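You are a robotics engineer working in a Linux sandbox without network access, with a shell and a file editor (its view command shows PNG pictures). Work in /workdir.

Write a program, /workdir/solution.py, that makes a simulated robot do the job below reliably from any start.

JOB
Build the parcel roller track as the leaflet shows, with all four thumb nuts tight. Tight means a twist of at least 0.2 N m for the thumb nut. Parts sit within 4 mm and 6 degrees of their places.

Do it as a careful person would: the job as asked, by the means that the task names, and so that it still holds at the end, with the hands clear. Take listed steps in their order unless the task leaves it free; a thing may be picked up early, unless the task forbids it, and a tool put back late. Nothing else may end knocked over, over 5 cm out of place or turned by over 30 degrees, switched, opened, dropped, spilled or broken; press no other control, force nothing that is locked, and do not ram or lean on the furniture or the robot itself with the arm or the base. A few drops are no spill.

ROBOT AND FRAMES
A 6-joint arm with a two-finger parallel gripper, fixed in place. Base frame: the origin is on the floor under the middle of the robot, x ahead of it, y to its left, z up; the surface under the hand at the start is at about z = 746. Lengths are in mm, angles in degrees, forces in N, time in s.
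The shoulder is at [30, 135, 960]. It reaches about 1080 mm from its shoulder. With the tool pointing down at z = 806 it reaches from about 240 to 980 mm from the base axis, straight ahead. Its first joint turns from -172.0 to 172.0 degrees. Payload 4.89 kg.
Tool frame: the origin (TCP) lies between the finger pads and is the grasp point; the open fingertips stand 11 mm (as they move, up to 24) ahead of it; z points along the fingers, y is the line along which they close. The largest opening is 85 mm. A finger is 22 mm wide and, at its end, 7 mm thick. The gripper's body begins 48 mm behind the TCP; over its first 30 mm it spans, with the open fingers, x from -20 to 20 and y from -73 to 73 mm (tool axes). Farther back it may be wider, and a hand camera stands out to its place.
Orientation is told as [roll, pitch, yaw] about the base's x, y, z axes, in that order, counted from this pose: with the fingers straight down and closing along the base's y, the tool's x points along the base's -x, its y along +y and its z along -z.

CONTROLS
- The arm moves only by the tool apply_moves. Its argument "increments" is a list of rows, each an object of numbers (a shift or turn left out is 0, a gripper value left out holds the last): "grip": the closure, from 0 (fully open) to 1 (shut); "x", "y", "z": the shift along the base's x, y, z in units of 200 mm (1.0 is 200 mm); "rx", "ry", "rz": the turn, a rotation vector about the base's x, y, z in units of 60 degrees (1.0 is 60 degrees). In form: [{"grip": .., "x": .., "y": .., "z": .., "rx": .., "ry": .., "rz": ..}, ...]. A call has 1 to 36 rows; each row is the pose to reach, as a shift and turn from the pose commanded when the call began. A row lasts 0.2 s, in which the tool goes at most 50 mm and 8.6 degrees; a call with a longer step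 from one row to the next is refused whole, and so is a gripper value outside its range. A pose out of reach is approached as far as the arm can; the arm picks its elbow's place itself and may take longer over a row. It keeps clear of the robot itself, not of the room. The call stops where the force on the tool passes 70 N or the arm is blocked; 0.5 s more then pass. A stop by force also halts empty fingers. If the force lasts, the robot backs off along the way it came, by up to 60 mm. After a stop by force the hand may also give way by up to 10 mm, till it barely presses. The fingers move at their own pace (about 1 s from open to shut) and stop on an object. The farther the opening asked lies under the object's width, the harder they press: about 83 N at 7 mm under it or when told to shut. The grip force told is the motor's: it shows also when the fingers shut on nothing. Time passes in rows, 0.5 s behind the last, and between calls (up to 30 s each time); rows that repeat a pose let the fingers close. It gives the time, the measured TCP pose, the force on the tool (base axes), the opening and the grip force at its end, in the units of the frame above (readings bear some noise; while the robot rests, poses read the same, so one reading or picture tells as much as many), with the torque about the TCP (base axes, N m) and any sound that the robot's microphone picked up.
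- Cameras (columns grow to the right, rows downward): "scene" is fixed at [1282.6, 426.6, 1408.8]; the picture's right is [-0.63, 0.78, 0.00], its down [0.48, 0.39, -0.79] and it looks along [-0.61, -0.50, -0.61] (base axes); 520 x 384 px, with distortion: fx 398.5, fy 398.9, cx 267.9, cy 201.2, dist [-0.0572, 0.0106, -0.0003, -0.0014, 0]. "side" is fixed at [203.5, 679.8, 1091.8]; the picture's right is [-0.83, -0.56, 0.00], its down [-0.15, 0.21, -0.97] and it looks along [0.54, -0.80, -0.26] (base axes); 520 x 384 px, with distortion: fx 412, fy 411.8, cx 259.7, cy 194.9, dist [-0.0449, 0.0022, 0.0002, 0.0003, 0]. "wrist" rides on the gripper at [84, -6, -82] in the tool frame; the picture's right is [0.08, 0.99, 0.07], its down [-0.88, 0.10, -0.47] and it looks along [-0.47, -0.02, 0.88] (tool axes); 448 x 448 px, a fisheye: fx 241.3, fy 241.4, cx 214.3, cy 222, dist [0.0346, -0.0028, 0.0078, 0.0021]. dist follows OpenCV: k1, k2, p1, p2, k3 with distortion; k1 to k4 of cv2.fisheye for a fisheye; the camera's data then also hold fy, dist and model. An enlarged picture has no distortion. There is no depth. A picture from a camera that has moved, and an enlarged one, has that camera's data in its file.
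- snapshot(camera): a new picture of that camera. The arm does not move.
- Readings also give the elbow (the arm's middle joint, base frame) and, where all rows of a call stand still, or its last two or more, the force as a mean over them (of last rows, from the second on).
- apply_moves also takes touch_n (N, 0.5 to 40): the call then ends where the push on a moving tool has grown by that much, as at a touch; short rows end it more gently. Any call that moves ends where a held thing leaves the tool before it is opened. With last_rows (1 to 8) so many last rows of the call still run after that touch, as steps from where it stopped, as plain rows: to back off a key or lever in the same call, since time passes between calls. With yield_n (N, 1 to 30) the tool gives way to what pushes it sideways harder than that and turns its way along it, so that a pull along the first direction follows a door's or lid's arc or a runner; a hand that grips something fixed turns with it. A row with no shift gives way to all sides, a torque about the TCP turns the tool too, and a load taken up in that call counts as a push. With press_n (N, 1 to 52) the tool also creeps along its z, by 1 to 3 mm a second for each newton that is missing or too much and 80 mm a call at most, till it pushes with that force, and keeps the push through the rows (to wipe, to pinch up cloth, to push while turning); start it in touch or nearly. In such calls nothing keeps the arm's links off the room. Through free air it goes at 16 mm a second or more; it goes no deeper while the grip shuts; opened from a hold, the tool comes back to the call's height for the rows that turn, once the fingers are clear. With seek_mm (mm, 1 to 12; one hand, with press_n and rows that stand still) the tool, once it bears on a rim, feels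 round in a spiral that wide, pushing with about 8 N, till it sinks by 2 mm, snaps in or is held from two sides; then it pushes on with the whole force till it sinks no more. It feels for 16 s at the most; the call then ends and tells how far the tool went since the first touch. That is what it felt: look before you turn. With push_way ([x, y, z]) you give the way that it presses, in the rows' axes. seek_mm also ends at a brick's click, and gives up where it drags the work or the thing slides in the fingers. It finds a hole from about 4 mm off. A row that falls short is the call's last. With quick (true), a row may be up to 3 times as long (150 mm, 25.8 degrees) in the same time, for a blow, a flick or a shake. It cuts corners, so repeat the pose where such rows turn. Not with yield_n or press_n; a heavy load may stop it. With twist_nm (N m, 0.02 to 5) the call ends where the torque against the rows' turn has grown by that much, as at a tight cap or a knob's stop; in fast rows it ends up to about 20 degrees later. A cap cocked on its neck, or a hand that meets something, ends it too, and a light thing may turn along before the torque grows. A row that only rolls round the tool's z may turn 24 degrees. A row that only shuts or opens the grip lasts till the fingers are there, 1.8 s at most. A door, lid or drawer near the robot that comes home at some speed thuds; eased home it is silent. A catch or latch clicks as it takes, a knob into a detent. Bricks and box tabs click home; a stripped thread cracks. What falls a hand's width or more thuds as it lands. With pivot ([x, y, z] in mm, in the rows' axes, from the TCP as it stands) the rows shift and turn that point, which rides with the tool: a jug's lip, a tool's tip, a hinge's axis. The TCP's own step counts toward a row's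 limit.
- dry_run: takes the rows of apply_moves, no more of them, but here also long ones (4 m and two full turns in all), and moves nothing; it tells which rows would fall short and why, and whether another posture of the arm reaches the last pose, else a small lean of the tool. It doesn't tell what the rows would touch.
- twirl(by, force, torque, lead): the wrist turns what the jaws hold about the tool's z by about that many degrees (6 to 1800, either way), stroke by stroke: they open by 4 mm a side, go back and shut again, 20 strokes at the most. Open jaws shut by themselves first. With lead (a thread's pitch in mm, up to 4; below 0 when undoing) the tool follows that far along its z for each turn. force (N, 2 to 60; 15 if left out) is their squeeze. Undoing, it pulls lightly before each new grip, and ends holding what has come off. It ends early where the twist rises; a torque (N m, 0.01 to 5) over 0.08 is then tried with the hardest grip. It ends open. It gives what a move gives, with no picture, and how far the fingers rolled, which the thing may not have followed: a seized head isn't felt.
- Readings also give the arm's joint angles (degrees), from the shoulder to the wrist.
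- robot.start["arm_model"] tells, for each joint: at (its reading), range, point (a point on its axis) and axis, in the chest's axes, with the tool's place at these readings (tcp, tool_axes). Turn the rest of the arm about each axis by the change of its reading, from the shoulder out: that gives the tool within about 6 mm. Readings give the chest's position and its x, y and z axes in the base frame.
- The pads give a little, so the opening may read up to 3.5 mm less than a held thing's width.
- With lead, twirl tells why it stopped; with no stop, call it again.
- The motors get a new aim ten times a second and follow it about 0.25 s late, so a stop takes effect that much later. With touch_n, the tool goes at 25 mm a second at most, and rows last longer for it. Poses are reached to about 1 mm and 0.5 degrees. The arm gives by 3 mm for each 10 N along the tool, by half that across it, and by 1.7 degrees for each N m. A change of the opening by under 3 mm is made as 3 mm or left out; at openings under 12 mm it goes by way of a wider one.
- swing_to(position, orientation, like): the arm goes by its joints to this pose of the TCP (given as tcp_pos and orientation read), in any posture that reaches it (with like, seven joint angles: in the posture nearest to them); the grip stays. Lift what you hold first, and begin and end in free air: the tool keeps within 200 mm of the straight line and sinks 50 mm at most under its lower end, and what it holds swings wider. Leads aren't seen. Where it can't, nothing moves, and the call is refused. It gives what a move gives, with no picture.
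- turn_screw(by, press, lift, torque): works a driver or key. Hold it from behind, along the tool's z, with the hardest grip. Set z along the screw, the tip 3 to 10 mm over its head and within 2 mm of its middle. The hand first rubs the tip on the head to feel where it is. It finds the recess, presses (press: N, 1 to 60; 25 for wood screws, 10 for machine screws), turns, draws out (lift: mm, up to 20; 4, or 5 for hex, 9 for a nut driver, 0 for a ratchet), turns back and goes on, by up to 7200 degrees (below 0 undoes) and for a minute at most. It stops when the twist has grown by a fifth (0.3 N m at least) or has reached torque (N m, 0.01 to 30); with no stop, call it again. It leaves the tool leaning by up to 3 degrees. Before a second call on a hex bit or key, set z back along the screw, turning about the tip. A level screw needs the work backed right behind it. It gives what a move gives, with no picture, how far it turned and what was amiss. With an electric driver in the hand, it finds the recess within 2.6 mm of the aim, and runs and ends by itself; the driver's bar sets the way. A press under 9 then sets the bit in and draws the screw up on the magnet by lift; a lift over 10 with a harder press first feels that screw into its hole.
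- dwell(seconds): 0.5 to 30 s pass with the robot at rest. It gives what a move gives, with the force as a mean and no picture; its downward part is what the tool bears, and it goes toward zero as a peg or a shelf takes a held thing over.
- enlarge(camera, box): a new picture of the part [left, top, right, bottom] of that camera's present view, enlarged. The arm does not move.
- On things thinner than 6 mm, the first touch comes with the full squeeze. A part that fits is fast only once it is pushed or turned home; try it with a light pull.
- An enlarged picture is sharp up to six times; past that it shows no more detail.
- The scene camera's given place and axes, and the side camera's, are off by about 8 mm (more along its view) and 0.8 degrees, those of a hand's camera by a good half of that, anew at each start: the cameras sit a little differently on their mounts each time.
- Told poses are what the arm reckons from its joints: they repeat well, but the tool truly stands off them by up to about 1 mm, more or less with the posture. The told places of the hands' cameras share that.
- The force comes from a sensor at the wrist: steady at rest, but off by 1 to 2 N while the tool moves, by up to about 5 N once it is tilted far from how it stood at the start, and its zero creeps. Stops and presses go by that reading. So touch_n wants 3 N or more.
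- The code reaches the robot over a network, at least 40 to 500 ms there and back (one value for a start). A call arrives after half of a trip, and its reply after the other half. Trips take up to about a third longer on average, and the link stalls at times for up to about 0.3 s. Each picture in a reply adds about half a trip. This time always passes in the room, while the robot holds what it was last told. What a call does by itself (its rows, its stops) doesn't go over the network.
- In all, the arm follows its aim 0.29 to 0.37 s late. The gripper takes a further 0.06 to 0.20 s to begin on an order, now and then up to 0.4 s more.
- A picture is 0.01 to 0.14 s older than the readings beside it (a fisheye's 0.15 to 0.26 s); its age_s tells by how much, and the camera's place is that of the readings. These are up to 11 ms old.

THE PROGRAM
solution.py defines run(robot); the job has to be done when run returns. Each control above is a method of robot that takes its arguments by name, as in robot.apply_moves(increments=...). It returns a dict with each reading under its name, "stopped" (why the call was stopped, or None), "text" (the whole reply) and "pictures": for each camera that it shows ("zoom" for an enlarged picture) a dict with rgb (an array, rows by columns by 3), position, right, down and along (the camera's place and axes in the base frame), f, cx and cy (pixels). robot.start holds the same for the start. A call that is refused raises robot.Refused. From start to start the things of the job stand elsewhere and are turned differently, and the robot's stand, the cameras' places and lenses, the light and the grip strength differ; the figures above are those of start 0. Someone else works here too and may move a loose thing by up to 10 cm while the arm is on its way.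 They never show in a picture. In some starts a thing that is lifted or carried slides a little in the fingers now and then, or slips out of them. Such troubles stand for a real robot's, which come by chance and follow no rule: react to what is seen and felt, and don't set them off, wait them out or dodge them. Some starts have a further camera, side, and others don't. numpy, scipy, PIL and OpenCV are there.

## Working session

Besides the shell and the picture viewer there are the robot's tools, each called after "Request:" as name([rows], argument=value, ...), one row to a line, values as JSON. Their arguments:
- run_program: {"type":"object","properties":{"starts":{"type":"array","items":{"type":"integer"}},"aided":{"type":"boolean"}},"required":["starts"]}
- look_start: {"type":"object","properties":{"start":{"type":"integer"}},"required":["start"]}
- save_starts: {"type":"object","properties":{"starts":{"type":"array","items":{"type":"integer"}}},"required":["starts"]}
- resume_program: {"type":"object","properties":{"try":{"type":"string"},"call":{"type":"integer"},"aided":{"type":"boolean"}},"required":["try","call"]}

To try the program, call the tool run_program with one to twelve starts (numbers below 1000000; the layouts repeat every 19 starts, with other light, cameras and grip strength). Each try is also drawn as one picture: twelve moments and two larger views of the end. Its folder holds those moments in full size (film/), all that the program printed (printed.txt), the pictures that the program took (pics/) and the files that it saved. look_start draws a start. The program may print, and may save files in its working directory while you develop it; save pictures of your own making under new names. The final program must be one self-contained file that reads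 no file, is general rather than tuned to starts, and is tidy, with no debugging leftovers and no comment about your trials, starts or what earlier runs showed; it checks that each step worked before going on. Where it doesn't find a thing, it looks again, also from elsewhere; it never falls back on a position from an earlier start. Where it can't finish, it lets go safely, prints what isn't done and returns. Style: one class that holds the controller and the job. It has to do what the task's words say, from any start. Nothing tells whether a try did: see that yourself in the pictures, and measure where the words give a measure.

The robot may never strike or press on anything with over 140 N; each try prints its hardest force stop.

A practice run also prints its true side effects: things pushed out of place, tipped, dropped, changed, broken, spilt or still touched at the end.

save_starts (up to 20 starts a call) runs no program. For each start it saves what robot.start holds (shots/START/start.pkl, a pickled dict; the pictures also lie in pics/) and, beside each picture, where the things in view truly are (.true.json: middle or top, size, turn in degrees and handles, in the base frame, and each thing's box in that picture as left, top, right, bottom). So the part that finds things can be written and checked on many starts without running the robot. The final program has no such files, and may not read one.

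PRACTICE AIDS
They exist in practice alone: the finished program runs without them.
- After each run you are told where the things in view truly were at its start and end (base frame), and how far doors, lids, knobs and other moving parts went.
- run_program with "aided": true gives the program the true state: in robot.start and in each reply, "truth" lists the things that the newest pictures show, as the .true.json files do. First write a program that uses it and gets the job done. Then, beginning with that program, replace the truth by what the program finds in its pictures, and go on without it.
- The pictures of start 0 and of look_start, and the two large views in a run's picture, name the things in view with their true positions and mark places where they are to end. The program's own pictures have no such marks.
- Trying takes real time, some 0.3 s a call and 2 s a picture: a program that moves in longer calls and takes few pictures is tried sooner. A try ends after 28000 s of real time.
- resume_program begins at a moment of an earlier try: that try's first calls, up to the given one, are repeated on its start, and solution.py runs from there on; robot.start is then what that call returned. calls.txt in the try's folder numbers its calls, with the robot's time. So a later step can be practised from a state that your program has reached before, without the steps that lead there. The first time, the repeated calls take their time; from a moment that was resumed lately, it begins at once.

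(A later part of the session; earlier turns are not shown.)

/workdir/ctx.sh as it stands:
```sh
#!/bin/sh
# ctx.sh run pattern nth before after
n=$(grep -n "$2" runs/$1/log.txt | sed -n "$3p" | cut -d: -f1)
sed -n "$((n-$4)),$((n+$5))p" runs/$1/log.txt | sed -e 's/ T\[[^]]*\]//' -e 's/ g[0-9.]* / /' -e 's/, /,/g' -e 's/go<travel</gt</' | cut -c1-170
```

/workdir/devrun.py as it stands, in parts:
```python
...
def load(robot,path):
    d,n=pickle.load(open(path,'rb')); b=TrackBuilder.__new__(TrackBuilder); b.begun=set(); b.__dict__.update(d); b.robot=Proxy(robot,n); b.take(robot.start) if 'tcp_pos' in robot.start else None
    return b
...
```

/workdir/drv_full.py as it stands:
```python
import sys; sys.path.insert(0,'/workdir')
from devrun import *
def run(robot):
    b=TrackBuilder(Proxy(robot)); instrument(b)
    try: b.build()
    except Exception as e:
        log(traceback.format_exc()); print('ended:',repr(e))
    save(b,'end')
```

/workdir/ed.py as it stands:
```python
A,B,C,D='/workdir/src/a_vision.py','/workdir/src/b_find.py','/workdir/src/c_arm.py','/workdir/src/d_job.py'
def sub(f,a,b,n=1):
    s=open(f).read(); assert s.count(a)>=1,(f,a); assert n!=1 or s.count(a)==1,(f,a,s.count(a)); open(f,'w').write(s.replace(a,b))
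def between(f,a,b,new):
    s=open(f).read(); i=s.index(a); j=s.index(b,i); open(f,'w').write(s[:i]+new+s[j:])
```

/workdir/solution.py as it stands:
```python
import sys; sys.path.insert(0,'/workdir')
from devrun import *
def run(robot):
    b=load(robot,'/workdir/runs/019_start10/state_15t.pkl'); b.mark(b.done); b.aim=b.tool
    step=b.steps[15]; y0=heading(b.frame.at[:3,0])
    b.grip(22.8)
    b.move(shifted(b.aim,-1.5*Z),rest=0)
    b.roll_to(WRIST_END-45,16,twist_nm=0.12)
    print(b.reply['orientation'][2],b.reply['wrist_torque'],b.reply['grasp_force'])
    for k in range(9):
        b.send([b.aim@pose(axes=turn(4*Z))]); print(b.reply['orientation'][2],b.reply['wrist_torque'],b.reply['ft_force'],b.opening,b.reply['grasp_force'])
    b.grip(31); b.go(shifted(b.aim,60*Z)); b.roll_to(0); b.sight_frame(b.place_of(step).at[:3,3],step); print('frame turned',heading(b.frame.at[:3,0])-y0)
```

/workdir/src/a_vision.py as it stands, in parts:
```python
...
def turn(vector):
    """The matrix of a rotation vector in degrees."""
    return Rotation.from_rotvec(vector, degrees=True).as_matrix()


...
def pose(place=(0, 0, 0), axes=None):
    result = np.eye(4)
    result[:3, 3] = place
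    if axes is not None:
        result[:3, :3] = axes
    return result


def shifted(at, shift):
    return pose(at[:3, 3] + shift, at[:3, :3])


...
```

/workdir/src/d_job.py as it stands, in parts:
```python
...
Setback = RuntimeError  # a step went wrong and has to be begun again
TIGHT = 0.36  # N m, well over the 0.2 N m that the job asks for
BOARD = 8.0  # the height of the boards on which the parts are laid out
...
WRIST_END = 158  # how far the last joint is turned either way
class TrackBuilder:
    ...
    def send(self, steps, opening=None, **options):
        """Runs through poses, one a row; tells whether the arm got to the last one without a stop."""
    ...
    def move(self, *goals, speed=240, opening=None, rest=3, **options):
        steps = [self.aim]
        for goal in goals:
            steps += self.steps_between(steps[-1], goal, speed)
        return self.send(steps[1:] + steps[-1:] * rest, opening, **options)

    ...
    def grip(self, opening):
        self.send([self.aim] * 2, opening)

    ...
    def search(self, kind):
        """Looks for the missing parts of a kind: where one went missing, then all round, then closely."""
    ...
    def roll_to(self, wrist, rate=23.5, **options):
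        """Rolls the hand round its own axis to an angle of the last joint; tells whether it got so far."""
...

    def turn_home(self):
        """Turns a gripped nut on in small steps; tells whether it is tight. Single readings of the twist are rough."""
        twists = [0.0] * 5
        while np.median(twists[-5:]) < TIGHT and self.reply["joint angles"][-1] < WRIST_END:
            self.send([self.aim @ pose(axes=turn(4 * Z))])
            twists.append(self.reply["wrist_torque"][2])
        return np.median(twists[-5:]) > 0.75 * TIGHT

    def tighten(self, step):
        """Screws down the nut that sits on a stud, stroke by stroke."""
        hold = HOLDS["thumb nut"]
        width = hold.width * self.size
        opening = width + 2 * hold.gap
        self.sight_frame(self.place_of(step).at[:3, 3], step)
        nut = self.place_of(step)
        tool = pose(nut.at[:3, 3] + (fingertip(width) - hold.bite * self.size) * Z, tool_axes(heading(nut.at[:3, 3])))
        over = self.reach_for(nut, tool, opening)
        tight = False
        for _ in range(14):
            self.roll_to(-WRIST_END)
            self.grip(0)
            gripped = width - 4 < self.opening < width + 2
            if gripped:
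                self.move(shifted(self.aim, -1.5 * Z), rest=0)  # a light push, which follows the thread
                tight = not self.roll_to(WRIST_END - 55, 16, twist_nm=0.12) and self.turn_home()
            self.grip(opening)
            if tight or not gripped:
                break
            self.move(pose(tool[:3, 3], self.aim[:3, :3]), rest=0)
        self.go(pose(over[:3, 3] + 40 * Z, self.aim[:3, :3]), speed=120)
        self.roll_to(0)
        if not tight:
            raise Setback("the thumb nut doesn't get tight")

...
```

```bash
cd /workdir
python - <<'E'
from ed import *
between(D,"    def turn_home","    def tighten",'''    def turn_home(self):
        """Turns a gripped nut on in small steps; tells whether it got tight. Single readings of the twist are rough."""
        twists = [0.0] * 3
        while min(twists[-3:]) < TIGHT and len(twists) < 13:
            self.send([self.aim @ pose(axes=turn(4 * Z))])
            twists.append(self.reply["wrist_torque"][2])
        return np.median(twists[-5:]) >= TIGHT

''')
sub(D,"TIGHT = 0.36","TIGHT = 0.3")
between(D,"        tight = False\n","            self.grip(opening)\n",'''        snug = tight = False
        for stroke in range(15):
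            self.roll_to(-WRIST_END)
            self.grip(0 if snug or stroke > 9 else width - 4)  # a hard grip shakes the frame, so it is the last resort
            gripped = width - 3.3 < self.opening < width + 2
            if gripped:
                self.move(shifted(self.aim, -1.5 * Z), rest=0)  # a light push, which follows the thread
                snug = not self.roll_to(WRIST_END - 55, 16, twist_nm=0.12)
                tight = snug and self.turn_home()
''')
E
grep -h "grip<tighten" runs/019_start{0,9,10}/log.txt runs/020*/log.txt | grep -o " w2[0-9.]* g[0-9]*" | cut -d' ' -f2 | sort | uniq -c | tr '\n' ' '; for r in 0 9 10; do python -c "
from dev import *
print(pickle.load(open('runs/019_start$r/state_end.pkl','rb'))[0]['size']*27.5)"; done; sed -n '/def tighten/,/the whole job/p' src/d_job.py
```

```text
      1 w24.6       6 w25.0       5 w25.4       2 w25.6       3 w25.7       1 w25.9       3 w26.0      10 w26.1       6 w26.2       3 w26.4      12 w26.5       4 w26.8       6 w26.9      11 w27.2      14 w27.5       8 w27.6      15 w27.9       1 w28.2       2 w28.3 27.855961497453116
27.4771208058105
26.11434222104227
    def tighten(self, step):
        """Screws down the nut that sits on a stud, stroke by stroke."""
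        hold = HOLDS["thumb nut"]
        width = hold.width * self.size
        opening = width + 2 * hold.gap
        self.sight_frame(self.place_of(step).at[:3, 3], step)
        nut = self.place_of(step)
        tool = pose(nut.at[:3, 3] + (fingertip(width) - hold.bite * self.size) * Z, tool_axes(heading(nut.at[:3, 3])))
        over = self.reach_for(nut, tool, opening)
        snug = tight = False
        for stroke in range(15):
            self.roll_to(-WRIST_END)
            self.grip(0 if snug or stroke > 9 else width - 4)  # a hard grip shakes the frame, so it is the last resort
            gripped = width - 3.3 < self.opening < width + 2
            if gripped:
                self.move(shifted(self.aim, -1.5 * Z), rest=0)  # a light push, which follows the thread
                snug = not self.roll_to(WRIST_END - 55, 16, twist_nm=0.12)
                tight = snug and self.turn_home()
            self.grip(opening)
            if tight or not gripped:
                break
            self.move(pose(tool[:3, 3], self.aim[:3, :3]), rest=0)
        self.go(pose(over[:3, 3] + 40 * Z, self.aim[:3, :3]), speed=120)
        self.roll_to(0)
        if not tight:
            raise Setback("the thumb nut doesn't get tight")

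    # ------------------------------------------------------------ the whole job
```

```bash
cd /workdir; sed -i 's/gripped = width - 3.3 </gripped = width - 3 </' src/d_job.py; cp drv_full.py solution.py
```

```text
(no output)
```

Request:
run_program(starts=[45,56,39,40,41])

```text
start 45: the program ran to its end; ended at 1466 s after 782 calls; force stops 0; side effects: none; picture: runs/022_start45/film.png
truly, at the start (base frame, mm): track frame middle [764.0, 74.0, 785.0], turned -74.0 degrees; steel roller middle [692.0, 405.0, 768.0], turned -154.0 degrees; steel roller middle [540.0, 332.0, 768.0], turned 26.0 degrees; steel roller middle [502.0, 314.0, 768.0], turned 26.0 degrees; steel roller middle [654.0, 387.0, 768.0], turned 26.0 degrees; steel roller middle [578.0, 350.0, 768.0], turned -154.0 degrees; steel roller middle [730.0, 424.0, 768.0], turned 26.0 degrees; brake roller middle [616.0, 369.0, 768.0], turned 26.0 degrees; steel roller middle [768.0, 442.0, 768.0], turned 26.0 degrees; spacer middle [629.0, -363.0, 770.0], turned 91.0 degrees; spacer middle [721.0, -370.0, 778.0], turned -80.0 degrees; spacer middle [776.0, -393.0, 778.0], turned 32.0 degrees; spacer middle [900.0, -302.0, 778.0], turned 6.0 degrees; guide rail middle [759.0, -174.0, 769.0], turned -152.0 degrees; guide rail middle [763.0, -272.0, 769.0], turned -157.0 degrees; end stop middle [909.0, -331.0, 789.0], turned 111.0 degrees
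truly, at the end (base frame, mm): track frame middle [763.0, 74.0, 785.0], turned -74.0 degrees; steel roller middle [798.0, -51.0, 780.0], turned -74.0 degrees; steel roller middle [740.0, 152.0, 780.0], turned 106.0 degrees; steel roller middle [717.0, 233.0, 780.0], turned 106.0 degrees; steel roller middle [729.0, 193.0, 780.0], turned 106.0 degrees; steel roller middle [753.0, 112.0, 780.0], turned -74.0 degrees; steel roller middle [764.0, 71.0, 780.0], turned 106.0 degrees; brake roller middle [787.0, -10.0, 780.0], turned 106.0 degrees; steel roller middle [775.0, 31.0, 780.0], turned 106.0 degrees; spacer middle [719.0, -60.0, 778.0], turned 152.0 degrees; spacer middle [654.0, 162.0, 778.0], turned -18.0 degrees; spacer middle [808.0, 208.0, 778.0], turned 92.0 degrees; spacer middle [873.0, -15.0, 778.0], turned 51.0 degrees; guide rail middle [840.0, 97.0, 807.0], turned 106.0 degrees; guide rail middle [687.0, 51.0, 807.0], turned 106.0 degrees; end stop middle [810.0, -88.0, 795.0], turned 106.0 degrees
Setback: the fingers met something beside the steel roller.
The roller track is built, with all four thumb nuts tight.

start 56: the program ran to its end; ended at 1444 s after 864 calls; force stops 0; side effects: none; picture: runs/022_start56/film.png
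truly, at the start (base frame, mm): track frame middle [577.0, -249.0, 782.0], turned -112.0 degrees; steel roller middle [586.0, 46.0, 765.0], turned 169.0 degrees; steel roller middle [548.0, 53.0, 765.0], turned -11.0 degrees; steel roller middle [625.0, 39.0, 765.0], turned -11.0 degrees; steel roller middle [664.0, 31.0, 765.0], turned -11.0 degrees; steel roller middle [703.0, 24.0, 765.0], turned -11.0 degrees; steel roller middle [741.0, 17.0, 765.0], turned -11.0 degrees; brake roller middle [509.0, 60.0, 765.0], turned 169.0 degrees; steel roller middle [780.0, 9.0, 765.0], turned -11.0 degrees; spacer middle [313.0, -577.0, 775.0], turned 122.0 degrees; spacer middle [304.0, -654.0, 753.0], turned -16.0 degrees; spacer middle [389.0, -604.0, 775.0], turned -21.0 degrees; spacer middle [449.0, -620.0, 775.0], turned 101.0 degrees; guide rail middle [502.0, -466.0, 766.0], turned 167.0 degrees; guide rail middle [463.0, -531.0, 766.0], turned 162.0 degrees; end stop middle [535.0, -642.0, 785.0], turned 72.0 degrees
truly, at the end (base frame, mm): track frame middle [581.0, -250.0, 782.0], turned -107.0 degrees; steel roller middle [569.0, -290.0, 777.0], turned 73.0 degrees; steel roller middle [547.0, -367.0, 777.0], turned -107.0 degrees; steel roller middle [580.0, -253.0, 777.0], turned -107.0 degrees; steel roller middle [592.0, -215.0, 777.0], turned -107.0 degrees; steel roller middle [603.0, -177.0, 777.0], turned -107.0 degrees; steel roller middle [615.0, -140.0, 777.0], turned -107.0 degrees; brake roller middle [558.0, -328.0, 777.0], turned 73.0 degrees; steel roller middle [626.0, -102.0, 777.0], turned -107.0 degrees; spacer middle [621.0, -375.0, 775.0], turned -174.0 degrees; spacer middle [477.0, -332.0, 775.0], turned -145.0 degrees; spacer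 middle [540.0, -125.0, 775.0], turned 38.0 degrees; spacer middle [683.0, -168.0, 775.0], turned 160.0 degrees; guide rail middle [509.0, -229.0, 802.0], turned 73.0 degrees; guide rail middle [653.0, -272.0, 802.0], turned 73.0 degrees; end stop middle [536.0, -402.0, 791.0], turned 73.0 degrees
Setback: the fingers met something beside the spacer.
The roller track is built, with all four thumb nuts tight.

start 39: the program ran to its end; ended at 1581 s after 835 calls; force stops 0; side effects: none; picture: runs/022_start39/film.png
truly, at the start (base frame, mm): track frame middle [620.0, -101.0, 789.0], turned -97.0 degrees; steel roller middle [562.0, 225.0, 772.0], turned -4.0 degrees; steel roller middle [521.0, 228.0, 772.0], turned -4.0 degrees; steel roller middle [602.0, 222.0, 772.0], turned -4.0 degrees; steel roller middle [643.0, 219.0, 772.0], turned -4.0 degrees; steel roller middle [683.0, 216.0, 772.0], turned -4.0 degrees; steel roller middle [724.0, 213.0, 772.0], turned -4.0 degrees; brake roller middle [481.0, 231.0, 772.0], turned -4.0 degrees; steel roller middle [764.0, 210.0, 772.0], turned -4.0 degrees; spacer middle [344.0, -518.0, 781.0], turned 125.0 degrees; spacer middle [362.0, -484.0, 781.0], turned 15.0 degrees; spacer middle [458.0, -514.0, 781.0], turned -116.0 degrees; spacer middle [506.0, -538.0, 781.0], turned -66.0 degrees; guide rail middle [476.0, -346.0, 773.0], turned -166.0 degrees; guide rail middle [513.0, -410.0, 773.0], turned -172.0 degrees; end stop middle [593.0, -530.0, 792.0], turned 94.0 degrees
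truly, at the end (base frame, mm): track frame middle [618.0, -100.0, 789.0], turned -97.0 degrees; steel roller middle [603.0, -224.0, 783.0], turned -97.0 degrees; steel roller middle [640.0, 59.0, 783.0], turned -97.0 degrees; steel roller middle [613.0, -143.0, 783.0], turned -97.0 degrees; steel roller middle [619.0, -102.0, 783.0], turned -97.0 degrees; steel roller middle [623.0, -62.0, 783.0], turned -97.0 degrees; steel roller middle [629.0, -22.0, 783.0], turned -97.0 degrees; brake roller middle [608.0, -184.0, 783.0], turned -97.0 degrees; steel roller middle [634.0, 18.0, 783.0], turned -97.0 degrees; spacer middle [556.0, 21.0, 781.0], turned -166.0 degrees; spacer middle [527.0, -201.0, 781.0], turned 82.0 degrees; spacer middle [709.0, 1.0, 781.0], turned -64.0 degrees; spacer middle [681.0, -220.0, 781.0], turned -13.0 degrees; guide rail middle [542.0, -91.0, 809.0], turned 83.0 degrees; guide rail middle [695.0, -110.0, 809.0], turned 82.0 degrees; end stop middle [606.0, -262.0, 795.0], turned 83.0 degrees
Setback: the end stop isn't in its place.
Setback: the thumb nut isn't where it was seen.
Setback: the fingers can't get at the thumb nut.
Setback: the fingers can't get at the thumb nut.
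Setback: the fingers can't get at the thumb nut.
Setback: the fingers can't get at the thumb nut.
Setback: the fingers can't get at the thumb nut.
Setback: the fingers can't get at the thumb nut.
Setback: the fingers can't get at the thumb nut.
Setback: the fingers can't get at the thumb nut.
Setback: the fingers can't get at the thumb nut.
Setback: the fingers can't get at the thumb nut.
Setback: the fingers can't get at the thumb nut.
Setback: the fingers can't get at the thumb nut.
Setback: the fingers can't get at the thumb nut.
Setback: the fingers can't get at the thumb nut.
Not done: 1 x thumb nut.

start 40: the program ran to its end; ended at 1891 s after 959 calls; force stops 0; side effects: none; picture: runs/022_start40/film.png
truly, at the start (base frame, mm): track frame middle [681.0, 129.0, 781.0], turned -68.0 degrees; steel roller middle [455.0, 407.0, 764.0], turned 11.0 degrees; steel roller middle [494.0, 431.0, 764.0], turned 11.0 degrees; steel roller middle [571.0, 446.0, 764.0], turned 11.0 degrees; steel roller middle [609.0, 453.0, 764.0], turned 11.0 degrees; steel roller middle [648.0, 461.0, 764.0], turned 11.0 degrees; steel roller middle [686.0, 468.0, 764.0], turned 11.0 degrees; brake roller middle [533.0, 438.0, 764.0], turned 11.0 degrees; steel roller middle [725.0, 475.0, 764.0], turned 11.0 degrees; spacer middle [614.0, -350.0, 766.0], turned -124.0 degrees; spacer middle [721.0, -316.0, 774.0], turned 78.0 degrees; spacer middle [576.0, -223.0, 766.0], turned -32.0 degrees; spacer middle [830.0, -235.0, 774.0], turned 131.0 degrees; guide rail middle [744.0, -118.0, 765.0], turned -162.0 degrees; guide rail middle [761.0, -191.0, 765.0], turned -158.0 degrees; end stop middle [881.0, -266.0, 784.0], turned 112.0 degrees
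truly, at the end (base frame, mm): track frame middle [680.0, 128.0, 781.0], turned -68.0 degrees; steel roller middle [622.0, 271.0, 775.0], turned -68.0 degrees; steel roller middle [635.0, 234.0, 775.0], turned -68.0 degrees; steel roller middle [682.0, 127.0, 775.0], turned -68.0 degrees; steel roller middle [695.0, 90.0, 775.0], turned -68.0 degrees; steel roller middle [724.0, 16.0, 775.0], turned -68.0 degrees; steel roller middle [665.0, 162.0, 775.0], turned -68.0 degrees; brake roller middle [710.0, 53.0, 775.0], turned -68.0 degrees; steel roller middle [651.0, 199.0, 775.0], turned -68.0 degrees; spacer middle [709.0, 256.0, 773.0], turned -57.0 degrees; spacer middle [651.0, 1.0, 773.0], turned 144.0 degrees; spacer middle [570.0, 199.0, 773.0], turned 20.0 degrees; spacer middle [789.0, 57.0, 773.0], turned 178.0 degrees; guide rail middle [749.0, 157.0, 800.0], turned 112.0 degrees; guide rail middle [611.0, 101.0, 800.0], turned 112.0 degrees; end stop middle [739.0, -17.0, 789.0], turned 112.0 degrees
Setback: the spacer isn't where it was seen.
Setback: the spacer isn't where it was seen.
Setback: the spacer isn't where it was seen.
Setback: the spacer isn't where it was seen.
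Setback: the spacer isn't where it was seen.
Setback: the spacer isn't where it was seen.
The roller track is built, with all four thumb nuts tight.

start 41: the program ran to its end; ended at 1710 s after 912 calls; force stops 0; side effects: none; picture: runs/022_start41/film.png
truly, at the start (base frame, mm): track frame middle [596.0, 127.0, 782.0], turned -89.0 degrees; steel roller middle [381.0, 421.0, 765.0], turned 0.0 degrees; steel roller middle [424.0, 433.0, 765.0], turned -2.0 degrees; steel roller middle [508.0, 430.0, 765.0], turned -2.0 degrees; steel roller middle [549.0, 429.0, 765.0], turned -2.0 degrees; steel roller middle [675.0, 425.0, 765.0], turned 178.0 degrees; steel roller middle [633.0, 426.0, 765.0], turned -2.0 degrees; brake roller middle [591.0, 428.0, 765.0], turned -2.0 degrees; steel roller middle [466.0, 431.0, 765.0], turned 178.0 degrees; spacer middle [470.0, -314.0, 775.0], turned 89.0 degrees; spacer middle [550.0, -311.0, 775.0], turned 119.0 degrees; spacer middle [580.0, -307.0, 775.0], turned -80.0 degrees; spacer middle [636.0, -317.0, 775.0], turned 9.0 degrees; guide rail middle [596.0, -119.0, 766.0], turned -161.0 degrees; guide rail middle [626.0, -186.0, 766.0], turned -167.0 degrees; end stop middle [727.0, -297.0, 786.0], turned 102.0 degrees
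truly, at the end (base frame, mm): track frame middle [603.0, 119.0, 782.0], turned -88.0 degrees; steel roller middle [596.0, 283.0, 777.0], turned -88.0 degrees; steel roller middle [600.0, 200.0, 777.0], turned -88.0 degrees; steel roller middle [598.0, 241.0, 777.0], turned -88.0 degrees; steel roller middle [610.0, -10.0, 777.0], turned -88.0 degrees; steel roller middle [604.0, 116.0, 777.0], turned 92.0 degrees; steel roller middle [604.0, 74.0, 777.0], turned -88.0 degrees; brake roller middle [607.0, 32.0, 777.0], turned -88.0 degrees; steel roller middle [602.0, 157.0, 777.0], turned 92.0 degrees; spacer middle [688.0, 7.0, 775.0], turned 136.0 degrees; spacer middle [528.0, 1.0, 775.0], turned 97.0 degrees; spacer middle [519.0, 231.0, 775.0], turned -48.0 degrees; spacer middle [679.0, 237.0, 775.0], turned 58.0 degrees; guide rail middle [683.0, 121.0, 804.0], turned 93.0 degrees; guide rail middle [523.0, 116.0, 804.0], turned 92.0 degrees; end stop middle [610.0, -49.0, 792.0], turned 92.0 degrees
Setback: the end stop doesn't go into its place.
The roller track is built, with all four thumb nuts tight.
```

```bash
cd /workdir; ./ctx.sh 022_start39 "end stop isn't in" 1 22 14 | grep -v "look_from" | cut -c1-135; echo; ./ctx.sh 022_start39 "nut isn't where" 1 6 22 | grep -v "look_from" | cut -c1-135
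```

```text
   extra {'the tool went since the first touch': [-1.6,1.0,-0.3]}
   text ['the tool went since the first touch: [-1.6,1.0,-0.3]']
#212 t428 go<insert 6r d[0.0,0.0,37.2]  p[600.7,-261.7,872.4] o[-1.0,0.7,-1.6] F[-0.5,0.2,0.0] w6.0 
#213 t430 gt<insert 6r d[0.0,-0.3,49.1]  p[600.7,-262.6,920.8] o[-0.6,0.7,-4.5] F[-0.4,0.3,-0.1] w5.7 
   fit:sight_held80 end stop m0.69 sc0.00 at[599.9,-263.5,885.4] d[-0.12,-0.02,0.2] a[-0.2,-0.3,-0.0]
   best/45:sight_held81 end stop m0.85 sc0.00 at[598.8,-263.3,883.2] d[1.09,0.14,2.25] a[-0.0,-1.6,0.1]
   of:sight_frame82 frame m0.85 sc0.00 at[618.9,-101.5,750.1] d[-0.13,-0.11,-0.0] a[-0.0,0.0,-0.0]
#216 t432 go<insert 5r d[0.5,0.2,-52.8]  p[600.7,-261.8,867.7] o[-0.8,2.3,-5.4] F[-0.6,-0.1,0.1] w5.7 
#217 t434 go<settle<insert 4r d[0.2,-0.2,0.4]  p[600.7,-261.8,867.7] o[-0.8,2.3,-5.9] F[-0.7,0.0,0.1] w5.7 
#218 t436 feel<insert 6r d[0.2,-0.2,-7.6] {'touch_n': 4} p[601.0,-262.4,861.1] o[-0.3,3.0,-6.7] F[-0.2,1.2,2.2] w5.7 
#219 t438 feel<insert 7r d[0.0,0.0,-27.0] {'touch_n': 5} p[601.6,-262.3,838.0] o[-0.2,2.4,-6.6] F[-0.1,0.0,0.2] w6.0 stopped in row 7: 
#220 t456 insert 2r d[0.0,0.0,0.0] {'press_n': 6,'seek_mm': 3,'push_way': [0,0,-1]} p[607.6,-262.7,835.3] o[-0.1,-0.4,-6.9] F[5.9,0.7,5
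   extra {'the tool went since the first touch': [6.0,0.0,-2.6]}
   text ['the tool went since the first touch: [6.0,0.0,-2.6]']
#221 t458 grip<let_go 2r d[0.0,0.0,0.0]  p[607.4,-262.7,835.2] o[0.0,-0.5,-6.8] F[-0.2,0.2,0.2] w14.1 
#222 t460 go<let_go 6r d[0.0,0.0,60.0]  p[605.3,-262.2,892.8] o[0.2,0.6,-7.3] F[-0.1,0.0,0.0] w14.1 
   of:sight_frame83 frame m0.89 sc0.00 at[619.3,-100.9,750.2] d[-0.06,-0.03,0.0] a[-0.0,0.0,-0.0]
   of:is_seated84 end stop m0.54 sc0.00 at[601.6,-262.2,797.7] d[1.29,0.22,0.0] a[-0.0,-0.0,0.3]
   pin85 end stop m0.59 sc0.00 at[607.1,-262.5,796.1] d[8.75,-0.34,-1.55] a[0.0,-0.1,0.5]
   fit:examine86 end stop m0.72 sc0.00 at[607.4,-262.5,796.0] d[0.34,-0.04,-0.1] a[-0.0,0.0,0.0]
PRINT Setback: the end stop isn't in its place.
   of:sight_frame87 frame m0.87 sc0.00 at[619.1,-100.5,750.2] d[0.02,-0.05,0.0] a[-0.0,0.0,-0.0]
   of:is_seated88 end stop m0.75 sc0.00 at[600.2,-261.7,797.7] d[0.03,0.28,-0.0] a[-0.0,-0.0,0.4]
=== saved 9c call 231
STEP 9 carry_out ('spacer',(-115,80,32),0)
#234 t479 gt<examine 6r d[-71.7,8.1,-48.6]  p[458.6,-514.0,872.2] o[0.0,-0.3,-60.0] F[0.2,-0.1,0.1] w85.2 
   pin89 spacer m0.92 sc0.91 at[457.8,-515.2,781.2] d[-0.06,-0.55,0.15] a[0.0,0.0,-0.0]
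   fit:examine90 spacer m0.92 sc0.00 at[457.8,-515.3,781.3] d[-0.01,-0.08,0.09] a[0.0,-0.0,-0.0]
#236 t483 gt<reach_for 4r d[-0.3,-0.7,0.0]  p[458.0,-515.2,871.2] o[0.0,-0.2,-60.0] F[0.1,0.2,0.4] w22.8 
#237 t484 go<settle<reach_for 4r d[-0.1,0.0,-28.3]  p[458.1,-515.3,842.9] o[0.0,-0.2,-60.0] F[-0.2,-0.2,0.3] w22.8 
#238 t487 feel<reach_for<fetch 7r d[-0.1,0.0,-29.8] {'touch_n': 5} p[458.0,-515.3,813.4] o[0.0,-0.2,-60.0] F[-0.2,0.2,0.8] w22.8 
#239 t488 grip<fetch 2r d[0.0,0.0,0.0]  p[458.0,-515.3,813.5] o[0.0,-0.2,-60.0] F[-0.3,0.2,0.9] w17.1 
#240 t490 go<fetch 5r d[0.0,0.0,30.0]  p[458.4,-515.3,843.5] o[0.0,-0.2,-60.0] F[-0.5,0.3,-0.3] w17.1 

   pin187 thumb nut m0.58 sc0.75 at[370.3,155.5,767.8] d[0.49,1.49,0.92] a[0.0,-0.0,-0.2]
   fit:examine188 thumb nut m0.76 sc0.00 at[370.3,155.5,767.8] d[0.02,0.01,-0.02] a[-0.0,0.0,0.0]
   pin189 thumb nut m0.62 sc0.75 at[374.9,160.0,752.4] d[4.62,4.48,-15.43] a[-16.0,-5.0,-8.2]
   fit:examine190 thumb nut m0.69 sc0.00 at[374.9,160.0,752.3] d[0.02,0.02,-0.03] a[0.0,-0.0,-0.0]
PRINT Setback: the thumb nut isn't where it was seen.
   pin191 thumb nut m0.48 sc0.74 at[303.2,119.8,807.4] d[10.12,4.66,22.53] a[65.7,-165.1,-25.0]
   fit:examine192 thumb nut m0.76 sc0.00 at[303.2,119.7,807.3] d[0.03,-0.06,-0.06] a[0.0,-0.0,0.0]
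   pin193 thumb nut m0.50 sc0.51 at[270.9,105.2,806.3] d[7.38,3.63,26.75] a[173.5,1.8,-25.2]
   fit:examine194 thumb nut m0.63 sc0.00 at[270.8,105.1,806.3] d[-0.02,-0.03,0.05] a[0.0,-0.0,0.0]
   pin195 thumb nut m0.49 sc0.63 at[293.2,108.7,791.9] d[4.16,3.18,25.03] a[-0.5,4.3,-2.9]
   fit:examine196 thumb nut m0.74 sc0.00 at[293.2,108.7,791.8] d[0.05,-0.05,-0.08] a[0.0,0.0,0.0]
   extra {'out of reach,approached as far as the arm can': "row 3 (row 3: the arm would meet the robot's body; short by 8.0 mm and 3.0 
   pin197 thumb nut m0.46 sc0.53 at[240.0,-57.9,828.1] d[8.59,10.17,26.51] a[-168.5,2.5,-40.6]
   fit:examine198 thumb nut m0.51 sc0.00 at[240.0,-57.9,828.0] d[0.01,-0.01,-0.04] a[-0.0,0.0,-0.0]
   pin199 thumb nut m0.51 sc0.42 at[259.5,92.9,795.6] d[1.66,-2.19,34.07] a[175.8,-1.2,-25.3]
```

```bash
cd /workdir; ./ctx.sh 022_start41 "end stop doesn't" 1 62 30 | grep -v "look_from\|extra\|text" | cut -c1-150
```

```text
#236 t463 go<insert 5r d[1.6,0.1,-62.9]  p[601.5,-39.8,857.0] o[0.0,0.0,3.1] F[0.0,-0.1,0.1] w5.9 
#237 t465 go<settle<insert 4r d[0.1,-0.1,-0.1]  p[601.5,-39.9,857.0] o[0.0,0.0,3.1] F[-0.2,-0.1,0.2] w5.9 
#238 t467 feel<insert 7r d[0.1,-0.1,-8.1] {'touch_n': 4} p[602.0,-40.3,848.7] o[-0.2,0.3,2.7] F[-0.3,-0.3,-0.8] w5.9 
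#239 t469 feel<insert 7r d[0.0,0.0,-27.9] {'touch_n': 5} p[602.2,-40.6,826.4] o[-0.2,-0.1,2.7] F[-0.3,0.4,0.8] w5.9 stopped in row 7: TOUCH
#240 t487 insert 2r d[0.0,0.0,0.0] {'press_n': 6,'seek_mm': 3,'push_way': [0,0,-1]} p[603.0,-42.8,826.5] o[0.0,-0.4,2.9] F[-0.3,4.2,3.9] w5.9 
#241 t489 go<insert 6r d[0.0,0.0,37.2]  p[602.7,-44.4,862.2] o[-0.3,0.1,2.6] F[0.9,0.0,-0.4] w5.9 
#242 t491 gt<insert 6r d[-0.2,1.3,50.5]  p[602.9,-43.2,912.6] o[-0.3,0.1,2.5] F[0.2,-0.1,-1.4] w5.9 
   fit:sight_held88 end stop m0.79 sc0.00 at[601.2,-43.3,883.3] d[0.32,0.3,-0.02] a[-0.1,0.4,0.1]
   best/45:sight_held89 end stop m0.82 sc0.00 at[600.8,-43.1,879.7] d[0.41,0.29,3.56] a[0.1,1.3,-0.2]
   of:sight_frame90 frame m0.90 sc0.00 at[593.5,125.2,743.7] d[0.08,0.01,0.02] a[-0.0,-0.0,-0.0]
#245 t494 go<insert 5r d[0.8,-0.8,-56.7]  p[604.0,-43.9,856.2] o[0.0,-0.3,3.0] F[0.2,0.4,0.1] w5.9 
#246 t495 go<settle<insert 4r d[-0.3,0.6,0.1]  p[603.3,-43.0,856.0] o[0.0,-0.3,3.0] F[0.0,-0.1,-0.2] w5.9 
#247 t497 go<settle<insert 4r d[-0.1,0.4,0.2]  p[603.2,-43.0,856.0] o[0.0,-0.3,3.0] F[0.1,-0.1,-0.4] w5.9 
#248 t498 go<settle<insert 4r d[-0.1,0.4,0.2]  p[602.9,-42.5,856.4] o[-0.4,0.1,2.5] F[0.3,0.3,0.0] w5.9 
#249 t500 feel<insert 6r d[0.0,0.2,-7.9] {'touch_n': 4} p[602.7,-42.0,848.8] o[-0.3,0.1,2.6] F[0.2,0.1,-0.2] w5.9 
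#250 t502 feel<insert 7r d[0.0,0.0,-27.9] {'touch_n': 5} p[603.3,-42.1,826.5] o[0.0,-0.5,2.5] F[0.0,-0.6,1.1] w5.9 stopped in row 7: TOUCH
#251 t520 insert 2r d[0.0,0.0,0.0] {'press_n': 6,'seek_mm': 3,'push_way': [0,0,-1]} p[603.9,-45.0,826.2] o[0.1,-0.9,3.0] F[-0.6,4.8,8.2] w5.9 
#252 t522 go<insert 6r d[0.0,0.0,37.1]  p[604.0,-46.2,861.3] o[-0.2,-0.4,2.6] F[0.6,-0.7,-1.0] w5.9 
#253 t524 gt<insert 6r d[-0.3,1.3,50.7]  p[603.3,-45.4,912.8] o[-0.2,-0.4,2.6] F[0.3,0.2,-1.6] w5.9 
   fit:sight_held91 end stop m0.92 sc0.00 at[602.3,-45.7,883.4] d[-0.4,-0.26,0.05] a[-0.0,0.4,-0.0]
   of:sight_frame92 frame m0.89 sc0.00 at[595.7,122.4,743.8] d[0.15,-0.29,0.01] a[-0.0,0.0,-0.0]
#256 t526 go<insert 5r d[2.0,-1.4,-56.7]  p[605.2,-46.3,856.1] o[-0.1,-0.8,3.1] F[0.4,0.7,-0.1] w5.9 
#257 t528 go<settle<insert 4r d[-0.0,0.6,0.2]  p[605.1,-46.3,856.1] o[-0.1,-0.8,3.1] F[0.2,0.6,-0.2] w5.9 
#258 t530 go<settle<insert 4r d[-0.0,0.6,0.2]  p[606.0,-45.6,856.0] o[-0.2,-0.8,3.1] F[0.2,-0.4,-0.4] w5.9 
#259 t531 go<settle<insert 4r d[-0.3,0.4,0.2]  p[605.4,-44.8,855.8] o[-0.2,-0.8,2.6] F[0.3,-0.5,-0.7] w5.9 
#260 t533 feel<insert 6r d[-0.1,0.2,-7.7] {'touch_n': 4} p[605.4,-44.6,848.3] o[-0.2,-0.8,2.6] F[0.1,-0.5,-0.3] w5.9 
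#261 t535 feel<insert 7r d[0.0,0.0,-27.9] {'touch_n': 5} p[605.6,-44.8,826.4] o[-0.3,-0.7,2.8] F[0.3,0.0,1.7] w5.9 stopped in row 7: TOUCH
#262 t553 insert 2r d[0.0,0.0,0.0] {'press_n': 6,'seek_mm': 3,'push_way': [0,0,-1]} p[606.1,-46.7,826.3] o[-0.1,-1.0,2.3] F[1.0,2.9,3.9] w5.9 
#263 t555 go<insert 6r d[0.0,0.0,37.3]  p[606.3,-48.1,861.6] o[-0.4,-0.6,2.9] F[0.4,-0.4,-1.4] w5.9 
#264 t557 gt<insert 6r d[-0.4,1.1,50.6]  p[605.9,-46.8,911.9] o[-0.4,-0.6,2.8] F[0.8,-0.7,-0.8] w5.9 
   fit:sight_held93 end stop m0.78 sc0.00 at[604.8,-47.0,882.6] d[0.2,0.26,-0.05] a[-0.0,0.3,0.0]
   best/45:sight_held94 end stop m0.84 sc0.00 at[611.6,-46.7,894.1] d[-6.97,-0.12,-11.49] a[-0.1,-12.4,0.2]
   of:sight_frame95 frame m0.86 sc0.00 at[597.5,120.6,743.8] d[0.07,-0.02,0.0] a[-0.0,0.0,-0.0]
#267 t560 go<insert 5r d[1.3,-1.3,-56.4]  p[607.0,-47.8,855.9] o[-0.1,-1.1,2.9] F[0.5,0.5,-1.0] w5.9 
#268 t561 go<settle<insert 4r d[-0.1,0.4,0.2]  p[607.1,-47.8,856.0] o[-0.1,-1.0,2.9] F[0.7,0.2,-0.9] w5.9 
#269 t563 go<settle<insert 4r d[-0.1,0.4,0.2]  p[607.1,-47.5,855.9] o[-0.3,-0.7,3.0] F[-0.1,1.0,-0.3] w5.9 
#270 t565 go<settle<insert 4r d[-0.1,0.3,0.2]  p[607.2,-47.4,856.9] o[-0.3,-0.7,2.5] F[0.2,0.4,-0.8] w5.9 
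#271 t567 feel<insert 7r d[-0.2,0.3,-8.1] {'touch_n': 4} p[606.5,-46.6,848.1] o[-0.2,-0.7,2.6] F[0.0,0.8,0.1] w5.9 
#272 t569 feel<insert 7r d[0.0,0.0,-27.9] {'touch_n': 5} p[607.0,-46.5,826.2] o[-0.3,-1.1,2.5] F[0.3,-0.3,0.7] w5.9 stopped in row 7: TOUCH
#273 t586 insert 2r d[0.0,0.0,0.0] {'press_n': 6,'seek_mm': 3,'push_way': [0,0,-1]} p[607.9,-48.0,826.2] o[0.0,-1.5,3.0] F[-1.3,3.7,5.5] w5.9 
#274 t588 go<insert 6r d[0.0,0.0,37.5]  p[607.4,-49.6,861.6] o[-0.4,-1.2,2.6] F[0.1,0.1,-0.9] w5.9 
#275 t590 gt<insert 6r d[-0.2,1.0,50.6]  p[607.4,-49.3,911.6] o[-0.4,-1.2,2.6] F[0.6,-0.2,-1.3] w5.9 
   fit:sight_held96 end stop m0.79 sc0.00 at[606.5,-49.4,882.4] d[0.09,0.06,-0.12] a[-0.0,0.5,0.0]
   best/45:sight_held97 end stop m0.84 sc0.00 at[606.3,-49.3,883.4] d[0.15,0.09,-0.98] a[0.0,-0.0,-0.1]
   of:sight_frame98 frame m0.86 sc0.00 at[599.2,119.3,743.8] d[0.09,-0.04,0.01] a[-0.0,0.0,-0.0]
#278 t593 go<insert 5r d[0.7,-0.5,-56.4]  p[608.7,-49.1,855.2] o[-0.2,-1.4,2.7] F[-0.1,1.1,0.4] w5.9 
#279 t595 go<settle<insert 4r d[-0.3,0.4,0.4]  p[608.6,-49.1,856.2] o[-0.4,-1.2,2.6] F[0.1,-0.6,-0.5] w5.9 
#280 t596 go<settle<insert 4r d[-0.3,0.4,0.1]  p[607.8,-48.3,856.0] o[-0.4,-1.2,2.6] F[0.6,-0.2,-0.4] w5.9 
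#281 t598 feel<insert 6r d[-0.1,0.2,-7.8] {'touch_n': 4} p[607.9,-48.0,848.4] o[-0.4,-1.2,2.6] F[-0.1,0.2,-0.1] w5.9 
#282 t601 feel<insert 7r d[0.0,0.0,-27.9] {'touch_n': 5} p[608.2,-48.0,826.1] o[-0.4,-1.6,2.6] F[0.3,0.1,0.0] w5.9 stopped in row 7: TOUCH
#283 t618 insert 2r d[0.0,0.0,0.0] {'press_n': 6,'seek_mm': 3,'push_way': [0,0,-1]} p[609.3,-50.6,826.1] o[-0.1,-2.1,2.1] F[-0.1,4.6,4.1] w5.9 
#284 t620 go<insert 6r d[0.0,0.0,37.5]  p[609.2,-51.9,862.1] o[-0.4,-1.7,2.6] F[0.2,0.1,-1.5] w5.9 
PRINT Setback: the end stop doesn't go into its place.
#285 t623 gt<set_down 12r d[119.5,-247.3,51.9]  p[728.9,-299.2,914.2] o[-0.2,-0.4,12.3] F[-0.3,0.2,-0.7] w5.9 
#286 t627 feel<set_down 22r d[-0.4,0.9,-104.2] {'touch_n': 4} p[728.7,-298.7,838.0] o[-0.2,-0.4,12.3] F[0.6,-0.5,0.7] w5.9 stopped in row 18: TOUCH
#287 t629 grip<let_go<set_down 2r d[0.0,0.0,0.0]  p[728.6,-298.7,837.9] o[0.2,-0.1,12.3] F[-0.4,-0.4,0.3] w14.1 
#288 t631 go<let_go<set_down 6r d[0.0,0.0,60.0]  p[728.5,-298.7,897.7] o[0.2,-0.1,12.3] F[0.0,-0.2,-0.3] w14.1 
   of:sight_frame99 frame m0.91 sc0.00 at[601.4,117.0,743.8] d[0.05,-0.05,0.0] a[-0.0,0.0,-0.0]
   of:is_seated100 end stop m0.24 sc0.00 at[611.0,-50.9,792.6] d[1.49,-0.81,-0.0] a[-0.0,-0.0,0.5]
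   pin101 end stop m0.22 sc0.00 at[609.3,-48.3,798.9] d[1.74,1.83,6.32] a[-3.4,13.4,0.1]
   fit:examine102 end stop m0.26 sc0.00 at[609.3,-48.3,798.9] d[0.01,0.0,-0.02] a[0.0,-0.0,-0.0]
#298 t648 gt<examine 6r d[-34.4,-64.2,-60.8]  p[727.6,-299.2,884.4] o[0.1,1.0,12.2] F[0.0,0.4,0.1] w85.1 
   pin103 end stop m0.70 sc0.00 at[728.5,-299.0,785.4] d[1.1,-0.02,-23.36] a[8.5,0.4,0.5]
   fit:examine104 end stop m0.72 sc0.00 at[728.3,-298.9,785.5] d[-0.19,0.07,0.04] a[-0.0,0.0,-0.0]
#300 t653 gt<reach_for 5r d[2.7,-10.6,-10.4]  p[731.0,-310.3,873.6] o[8.3,-0.7,12.7] F[-0.3,-0.3,0.4] w14.4 
#301 t655 go<settle<reach_for 4r d[-0.1,0.2,-16.0]  p[730.8,-310.1,857.2] o[8.4,-0.5,12.8] F[-0.4,-0.5,0.5] w14.4 
#302 t656 go<settle<reach_for 4r d[-0.1,0.2,0.1]  p[730.8,-310.1,857.3] o[8.4,-0.5,12.8] F[-0.5,-0.5,0.9] w14.4 
#303 t658 go<settle<reach_for 4r d[-0.1,0.2,0.1]  p[729.8,-309.4,858.2] o[8.4,-0.5,12.8] F[-0.1,-0.3,0.3] w14.4 
#304 t660 feel<reach_for<fetch 9r d[-1.0,5.4,-37.6] {'touch_n': 5} p[729.0,-304.0,820.3] o[8.4,-0.5,12.8] F[-0.3,-0.2,0.8] w14.4 
#305 t663 grip<fetch 2r d[0.0,0.0,0.0]  p[729.0,-304.0,820.4] o[8.0,-0.5,12.7] F[0.1,0.0,0.7] w5.9 
#306 t665 go<fetch 5r d[1.2,-5.4,37.4]  p[730.4,-309.0,857.4] o[8.6,-0.7,12.7] F[-0.2,0.1,0.0] w5.9 
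#307 t668 gt<insert 12r d[-122.9,259.2,61.9]  p[607.7,-50.0,919.3] o[0.1,0.1,2.1] F[0.3,-0.3,-0.3] w5.9 
   fit:sight_held105 end stop m0.81 sc0.00 at[607.8,-49.7,884.9] d[-0.2,0.2,-0.75] a[0.1,0.5,0.1]
   best/45:sight_held106 end stop m0.83 sc0.00 at[607.0,-49.9,890.4] d[0.85,-0.12,-5.56] a[-0.1,-0.3,-0.0]
   of:sight_frame107 frame m0.90 sc0.00 at[601.4,117.1,743.8] d[0.06,-0.01,0.0] a[-0.0,0.0,-0.0]
#310 t671 go<insert 5r d[-0.5,-0.2,-57.6]  p[607.5,-50.8,861.6] o[0.0,-0.6,2.1] F[0.0,0.2,-0.2] w5.9 
#311 t672 go<settle<insert 4r d[-0.1,0.2,0.1]  p[607.5,-50.8,861.6] o[0.0,-0.6,2.1] F[-0.3,-0.1,-0.5] w5.9 
#312 t674 go<settle<insert 4r d[-0.1,0.2,0.1]  p[606.8,-50.1,862.1] o[0.0,-0.6,2.1] F[0.2,0.1,-0.4] w5.9 
#313 t676 feel<insert 7r d[0.1,-0.1,-8.1] {'touch_n': 4} p[606.7,-50.0,854.1] o[0.0,-0.6,2.1] F[0.1,0.0,-0.4] w5.9 
```

```bash
cd /workdir; for r in 022_start39 022_start41 022_start45 022_start56 022_start40; do echo $r; awk '/^STEP 8 /{c++} /^STEP 9 /{if(c)exit} c==1' runs/$r/log.txt | grep "end stop m\|insert 2r\|5} p.*\|grip<fetch" | grep -v "fit:examine\|fit:scan\|reach_for" | head -9 | sed -e 's/ T\[[^]]*\]//' -e 's/, /,/g' -e "s/{[^}]*}//" | cut -c1-125; done; python -c "
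from dev import *
for r in (39,41): print(pickle.load(open(f'runs/022_start{r}/state_end.pkl','rb'))[0]['size'])"; ls runs/022_start39/ov | tr '\n' ' '
```

```text
022_start39
   pin75 end stop m0.56 sc0.74 at[593.1,-530.8,791.0] d[0.97,0.43,2.43] a[0.0,0.0,-0.2]
#202 t394 grip<fetch 2r d[0.0,0.0,0.0]  p[593.1,-530.6,825.8] o[-0.1,0.1,4.3] F[0.0,0.1,1.4] w5.7 g49.1 
   fit:sight_held77 end stop m0.69 sc0.00 at[599.5,-263.8,886.6] d[0.41,-0.58,0.33] a[-0.1,-0.8,-0.1]
   best/45:sight_held78 end stop m0.77 sc0.00 at[598.5,-263.5,881.7] d[1.02,0.18,4.87] a[0.1,-1.5,0.2]
#210 t408 feel<insert 7r d[0.0,0.0,-27.0]  p[601.5,-263.3,836.7] o[-0.1,0.7,-7.3] F[0.0,0.2,1.5] w5.7 g48.5 stopped in row 7:
#211 t426 insert 2r d[0.0,0.0,0.0]  p[599.6,-262.1,836.0] o[-0.5,0.5,-5.3] F[-3.5,2.3,9.1] w6.3 g49.2 
   fit:sight_held80 end stop m0.69 sc0.00 at[599.9,-263.5,885.4] d[-0.12,-0.02,0.2] a[-0.2,-0.3,-0.0]
   best/45:sight_held81 end stop m0.85 sc0.00 at[598.8,-263.3,883.2] d[1.09,0.14,2.25] a[-0.0,-1.6,0.1]
#219 t438 feel<insert 7r d[0.0,0.0,-27.0]  p[601.6,-262.3,838.0] o[-0.2,2.4,-6.6] F[-0.1,0.0,0.2] w6.0 g48.9 stopped in row 7
022_start41
   pin83 end stop m0.71 sc0.74 at[727.6,-296.3,785.4] d[-0.22,0.17,2.18] a[-0.0,-0.0,0.1]
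#231 t456 grip<fetch 2r d[0.0,0.0,0.0]  p[727.4,-295.8,820.6] o[0.0,-0.1,12.3] F[0.4,-0.2,1.0] w5.9 g84.4 
   fit:sight_held85 end stop m0.83 sc0.00 at[599.7,-40.3,884.9] d[0.57,-0.02,-0.66] a[-0.1,0.2,-0.1]
   best/45:sight_held86 end stop m0.94 sc0.00 at[599.0,-40.6,890.1] d[0.75,-0.19,-5.2] a[-0.1,-0.3,0.1]
#239 t469 feel<insert 7r d[0.0,0.0,-27.9]  p[602.2,-40.6,826.4] o[-0.2,-0.1,2.7] F[-0.3,0.4,0.8] w5.9 g85.4 stopped in row 7:
#240 t487 insert 2r d[0.0,0.0,0.0]  p[603.0,-42.8,826.5] o[0.0,-0.4,2.9] F[-0.3,4.2,3.9] w5.9 g85.1 
   fit:sight_held88 end stop m0.79 sc0.00 at[601.2,-43.3,883.3] d[0.32,0.3,-0.02] a[-0.1,0.4,0.1]
   best/45:sight_held89 end stop m0.82 sc0.00 at[600.8,-43.1,879.7] d[0.41,0.29,3.56] a[0.1,1.3,-0.2]
#250 t502 feel<insert 7r d[0.0,0.0,-27.9]  p[603.3,-42.1,826.5] o[0.0,-0.5,2.5] F[0.0,-0.6,1.1] w5.9 g84.8 stopped in row 7: 
022_start45
   pin89 end stop m0.76 sc0.74 at[910.0,-330.3,788.7] d[-0.56,0.62,3.58] a[-0.0,-0.0,-0.2]
#249 t494 grip<fetch 2r d[0.0,0.0,0.0]  p[908.1,-330.9,824.0] o[0.1,-10.1,21.3] F[-1.1,-0.1,0.2] w6.1 g95.8 
   fit:sight_held91 end stop m0.86 sc0.00 at[810.3,-88.8,888.2] d[0.38,-0.54,-0.51] a[-0.1,-0.3,0.0]
#257 t508 feel<insert 7r d[0.0,0.0,-28.2]  p[809.2,-87.7,830.0] o[-0.1,-9.9,16.1] F[-1.0,-0.5,0.6] w6.1 g96.3 
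   of:is_seated94 end stop m0.96 sc0.00 at[810.9,-87.5,795.3] d[-1.76,-0.49,-0.03] a[0.0,0.0,-0.4]
022_start56
   pin75 end stop m0.79 sc0.81 at[535.3,-643.6,785.4] d[0.45,-0.13,1.43] a[-0.0,0.0,0.4]
#202 t377 grip<fetch 2r d[0.0,0.0,0.0]  p[535.2,-643.9,819.6] o[0.0,-0.3,-18.3] F[-1.0,0.2,1.1] w5.6 g84.3 
   fit:sight_held77 end stop m0.83 sc0.00 at[518.4,-396.3,878.1] d[0.38,-0.87,0.18] a[-0.2,0.5,-0.1]
   best/45:sight_held78 end stop m0.83 sc0.00 at[518.3,-396.4,878.0] d[-0.01,-0.14,0.05] a[-0.0,0.0,0.1]
#210 t390 feel<insert 7r d[0.0,0.0,-26.0]  p[519.5,-395.5,825.0] o[-0.2,-0.4,-21.8] F[0.1,0.2,1.0] w5.6 g83.8 
   of:is_seated81 end stop m0.94 sc0.00 at[519.2,-396.2,790.7] d[0.34,0.03,-0.03] a[0.1,0.0,-0.2]
022_start40
   pin81 end stop m0.75 sc0.79 at[881.7,-265.6,782.9] d[-0.9,0.7,2.34] a[-0.0,0.0,-0.3]
#234 t492 grip<fetch 2r d[0.0,0.0,0.0]  p[881.3,-265.6,817.7] o[-0.2,0.3,21.8] F[-0.3,0.0,0.5] w5.5 g72.3 
   fit:sight_held83 end stop m0.76 sc0.00 at[739.3,-16.6,876.1] d[-0.22,-0.09,0.22] a[0.0,0.1,0.0]
   best/45:sight_held84 end stop m0.78 sc0.00 at[739.4,-16.6,876.0] d[-0.05,-0.07,0.12] a[0.1,-0.0,0.0]
#244 t509 feel<insert 7r d[0.0,0.0,-25.8]  p[739.0,-17.2,823.6] o[0.1,0.0,22.3] F[0.3,0.2,1.1] w5.5 g72.2 
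   of:is_seated87 end stop m0.89 sc0.00 at[739.4,-16.9,789.1] d[-0.12,-0.18,0.0] a[-0.1,0.0,0.0]
0.9681949974203791
0.9955323458630028
013.jpg 015.jpg 016.jpg 022.jpg 023.jpg 029.jpg 030.jpg 036.jpg 037.jpg 043.jpg 044.jpg 050.jpg 051.jpg 057.jpg 058.jpg 075.jpg 077.jpg 078.jpg 080.jpg 081.jpg 084.jpg 085.jpg 120.jpg 122.jpg 123.jpg 126.jpg 145.jpg 151.jpg 153.jpg 156.jpg 187.jpg 189.jpg 191.jpg 193.jpg 195.jpg 197.jpg 199.jpg 201.jpg 203.jpg 205.jpg 207.jpg 209.jpg 213.jpg 215.jpg 217.jpg 219.jpg 223.jpg 225.jpg 231.jpg 235.jpg 
```

```bash
cd /workdir
cd runs/022_start39/ov && python - <<'E'
import cv2,numpy as np
a=[cv2.imread(f'{n}.jpg') for n in ('077','078','075','085')]
print([x.shape for x in a])
cv2.imwrite('/workdir/pics/m.png',cv2.resize(np.vstack([np.hstack(a[:2]),a[2],a[3]]),None,fx=.8,fy=.8,interpolation=cv2.INTER_AREA))
E
cd /workdir; grep -h "fit:sight_held" runs/022_*/log.txt runs/019_start{0,9,10}/log.txt | python -c "
import sys,re,numpy as np
for l in sys.stdin:
    d,a=[eval(x) for x in re.findall(r' [da](\[[^]]*\])',l)]
    if max(map(abs,d))>1.2 or max(map(abs,a))>1.2 or float(re.search(r' m([\d.]+)',l)[1])<.6: print(l.rstrip()[:130])
"
```

```text
[(672, 672, 3), (672, 672, 3), (672, 1344, 3), (672, 1344, 3)]
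   fit:sight_held200 thumb nut m0.55 sc0.00 at[519.5, 229.9, 858.3] d[0.2, 0.16, 0.12] a[0.0, 0.0, -0.0]
```

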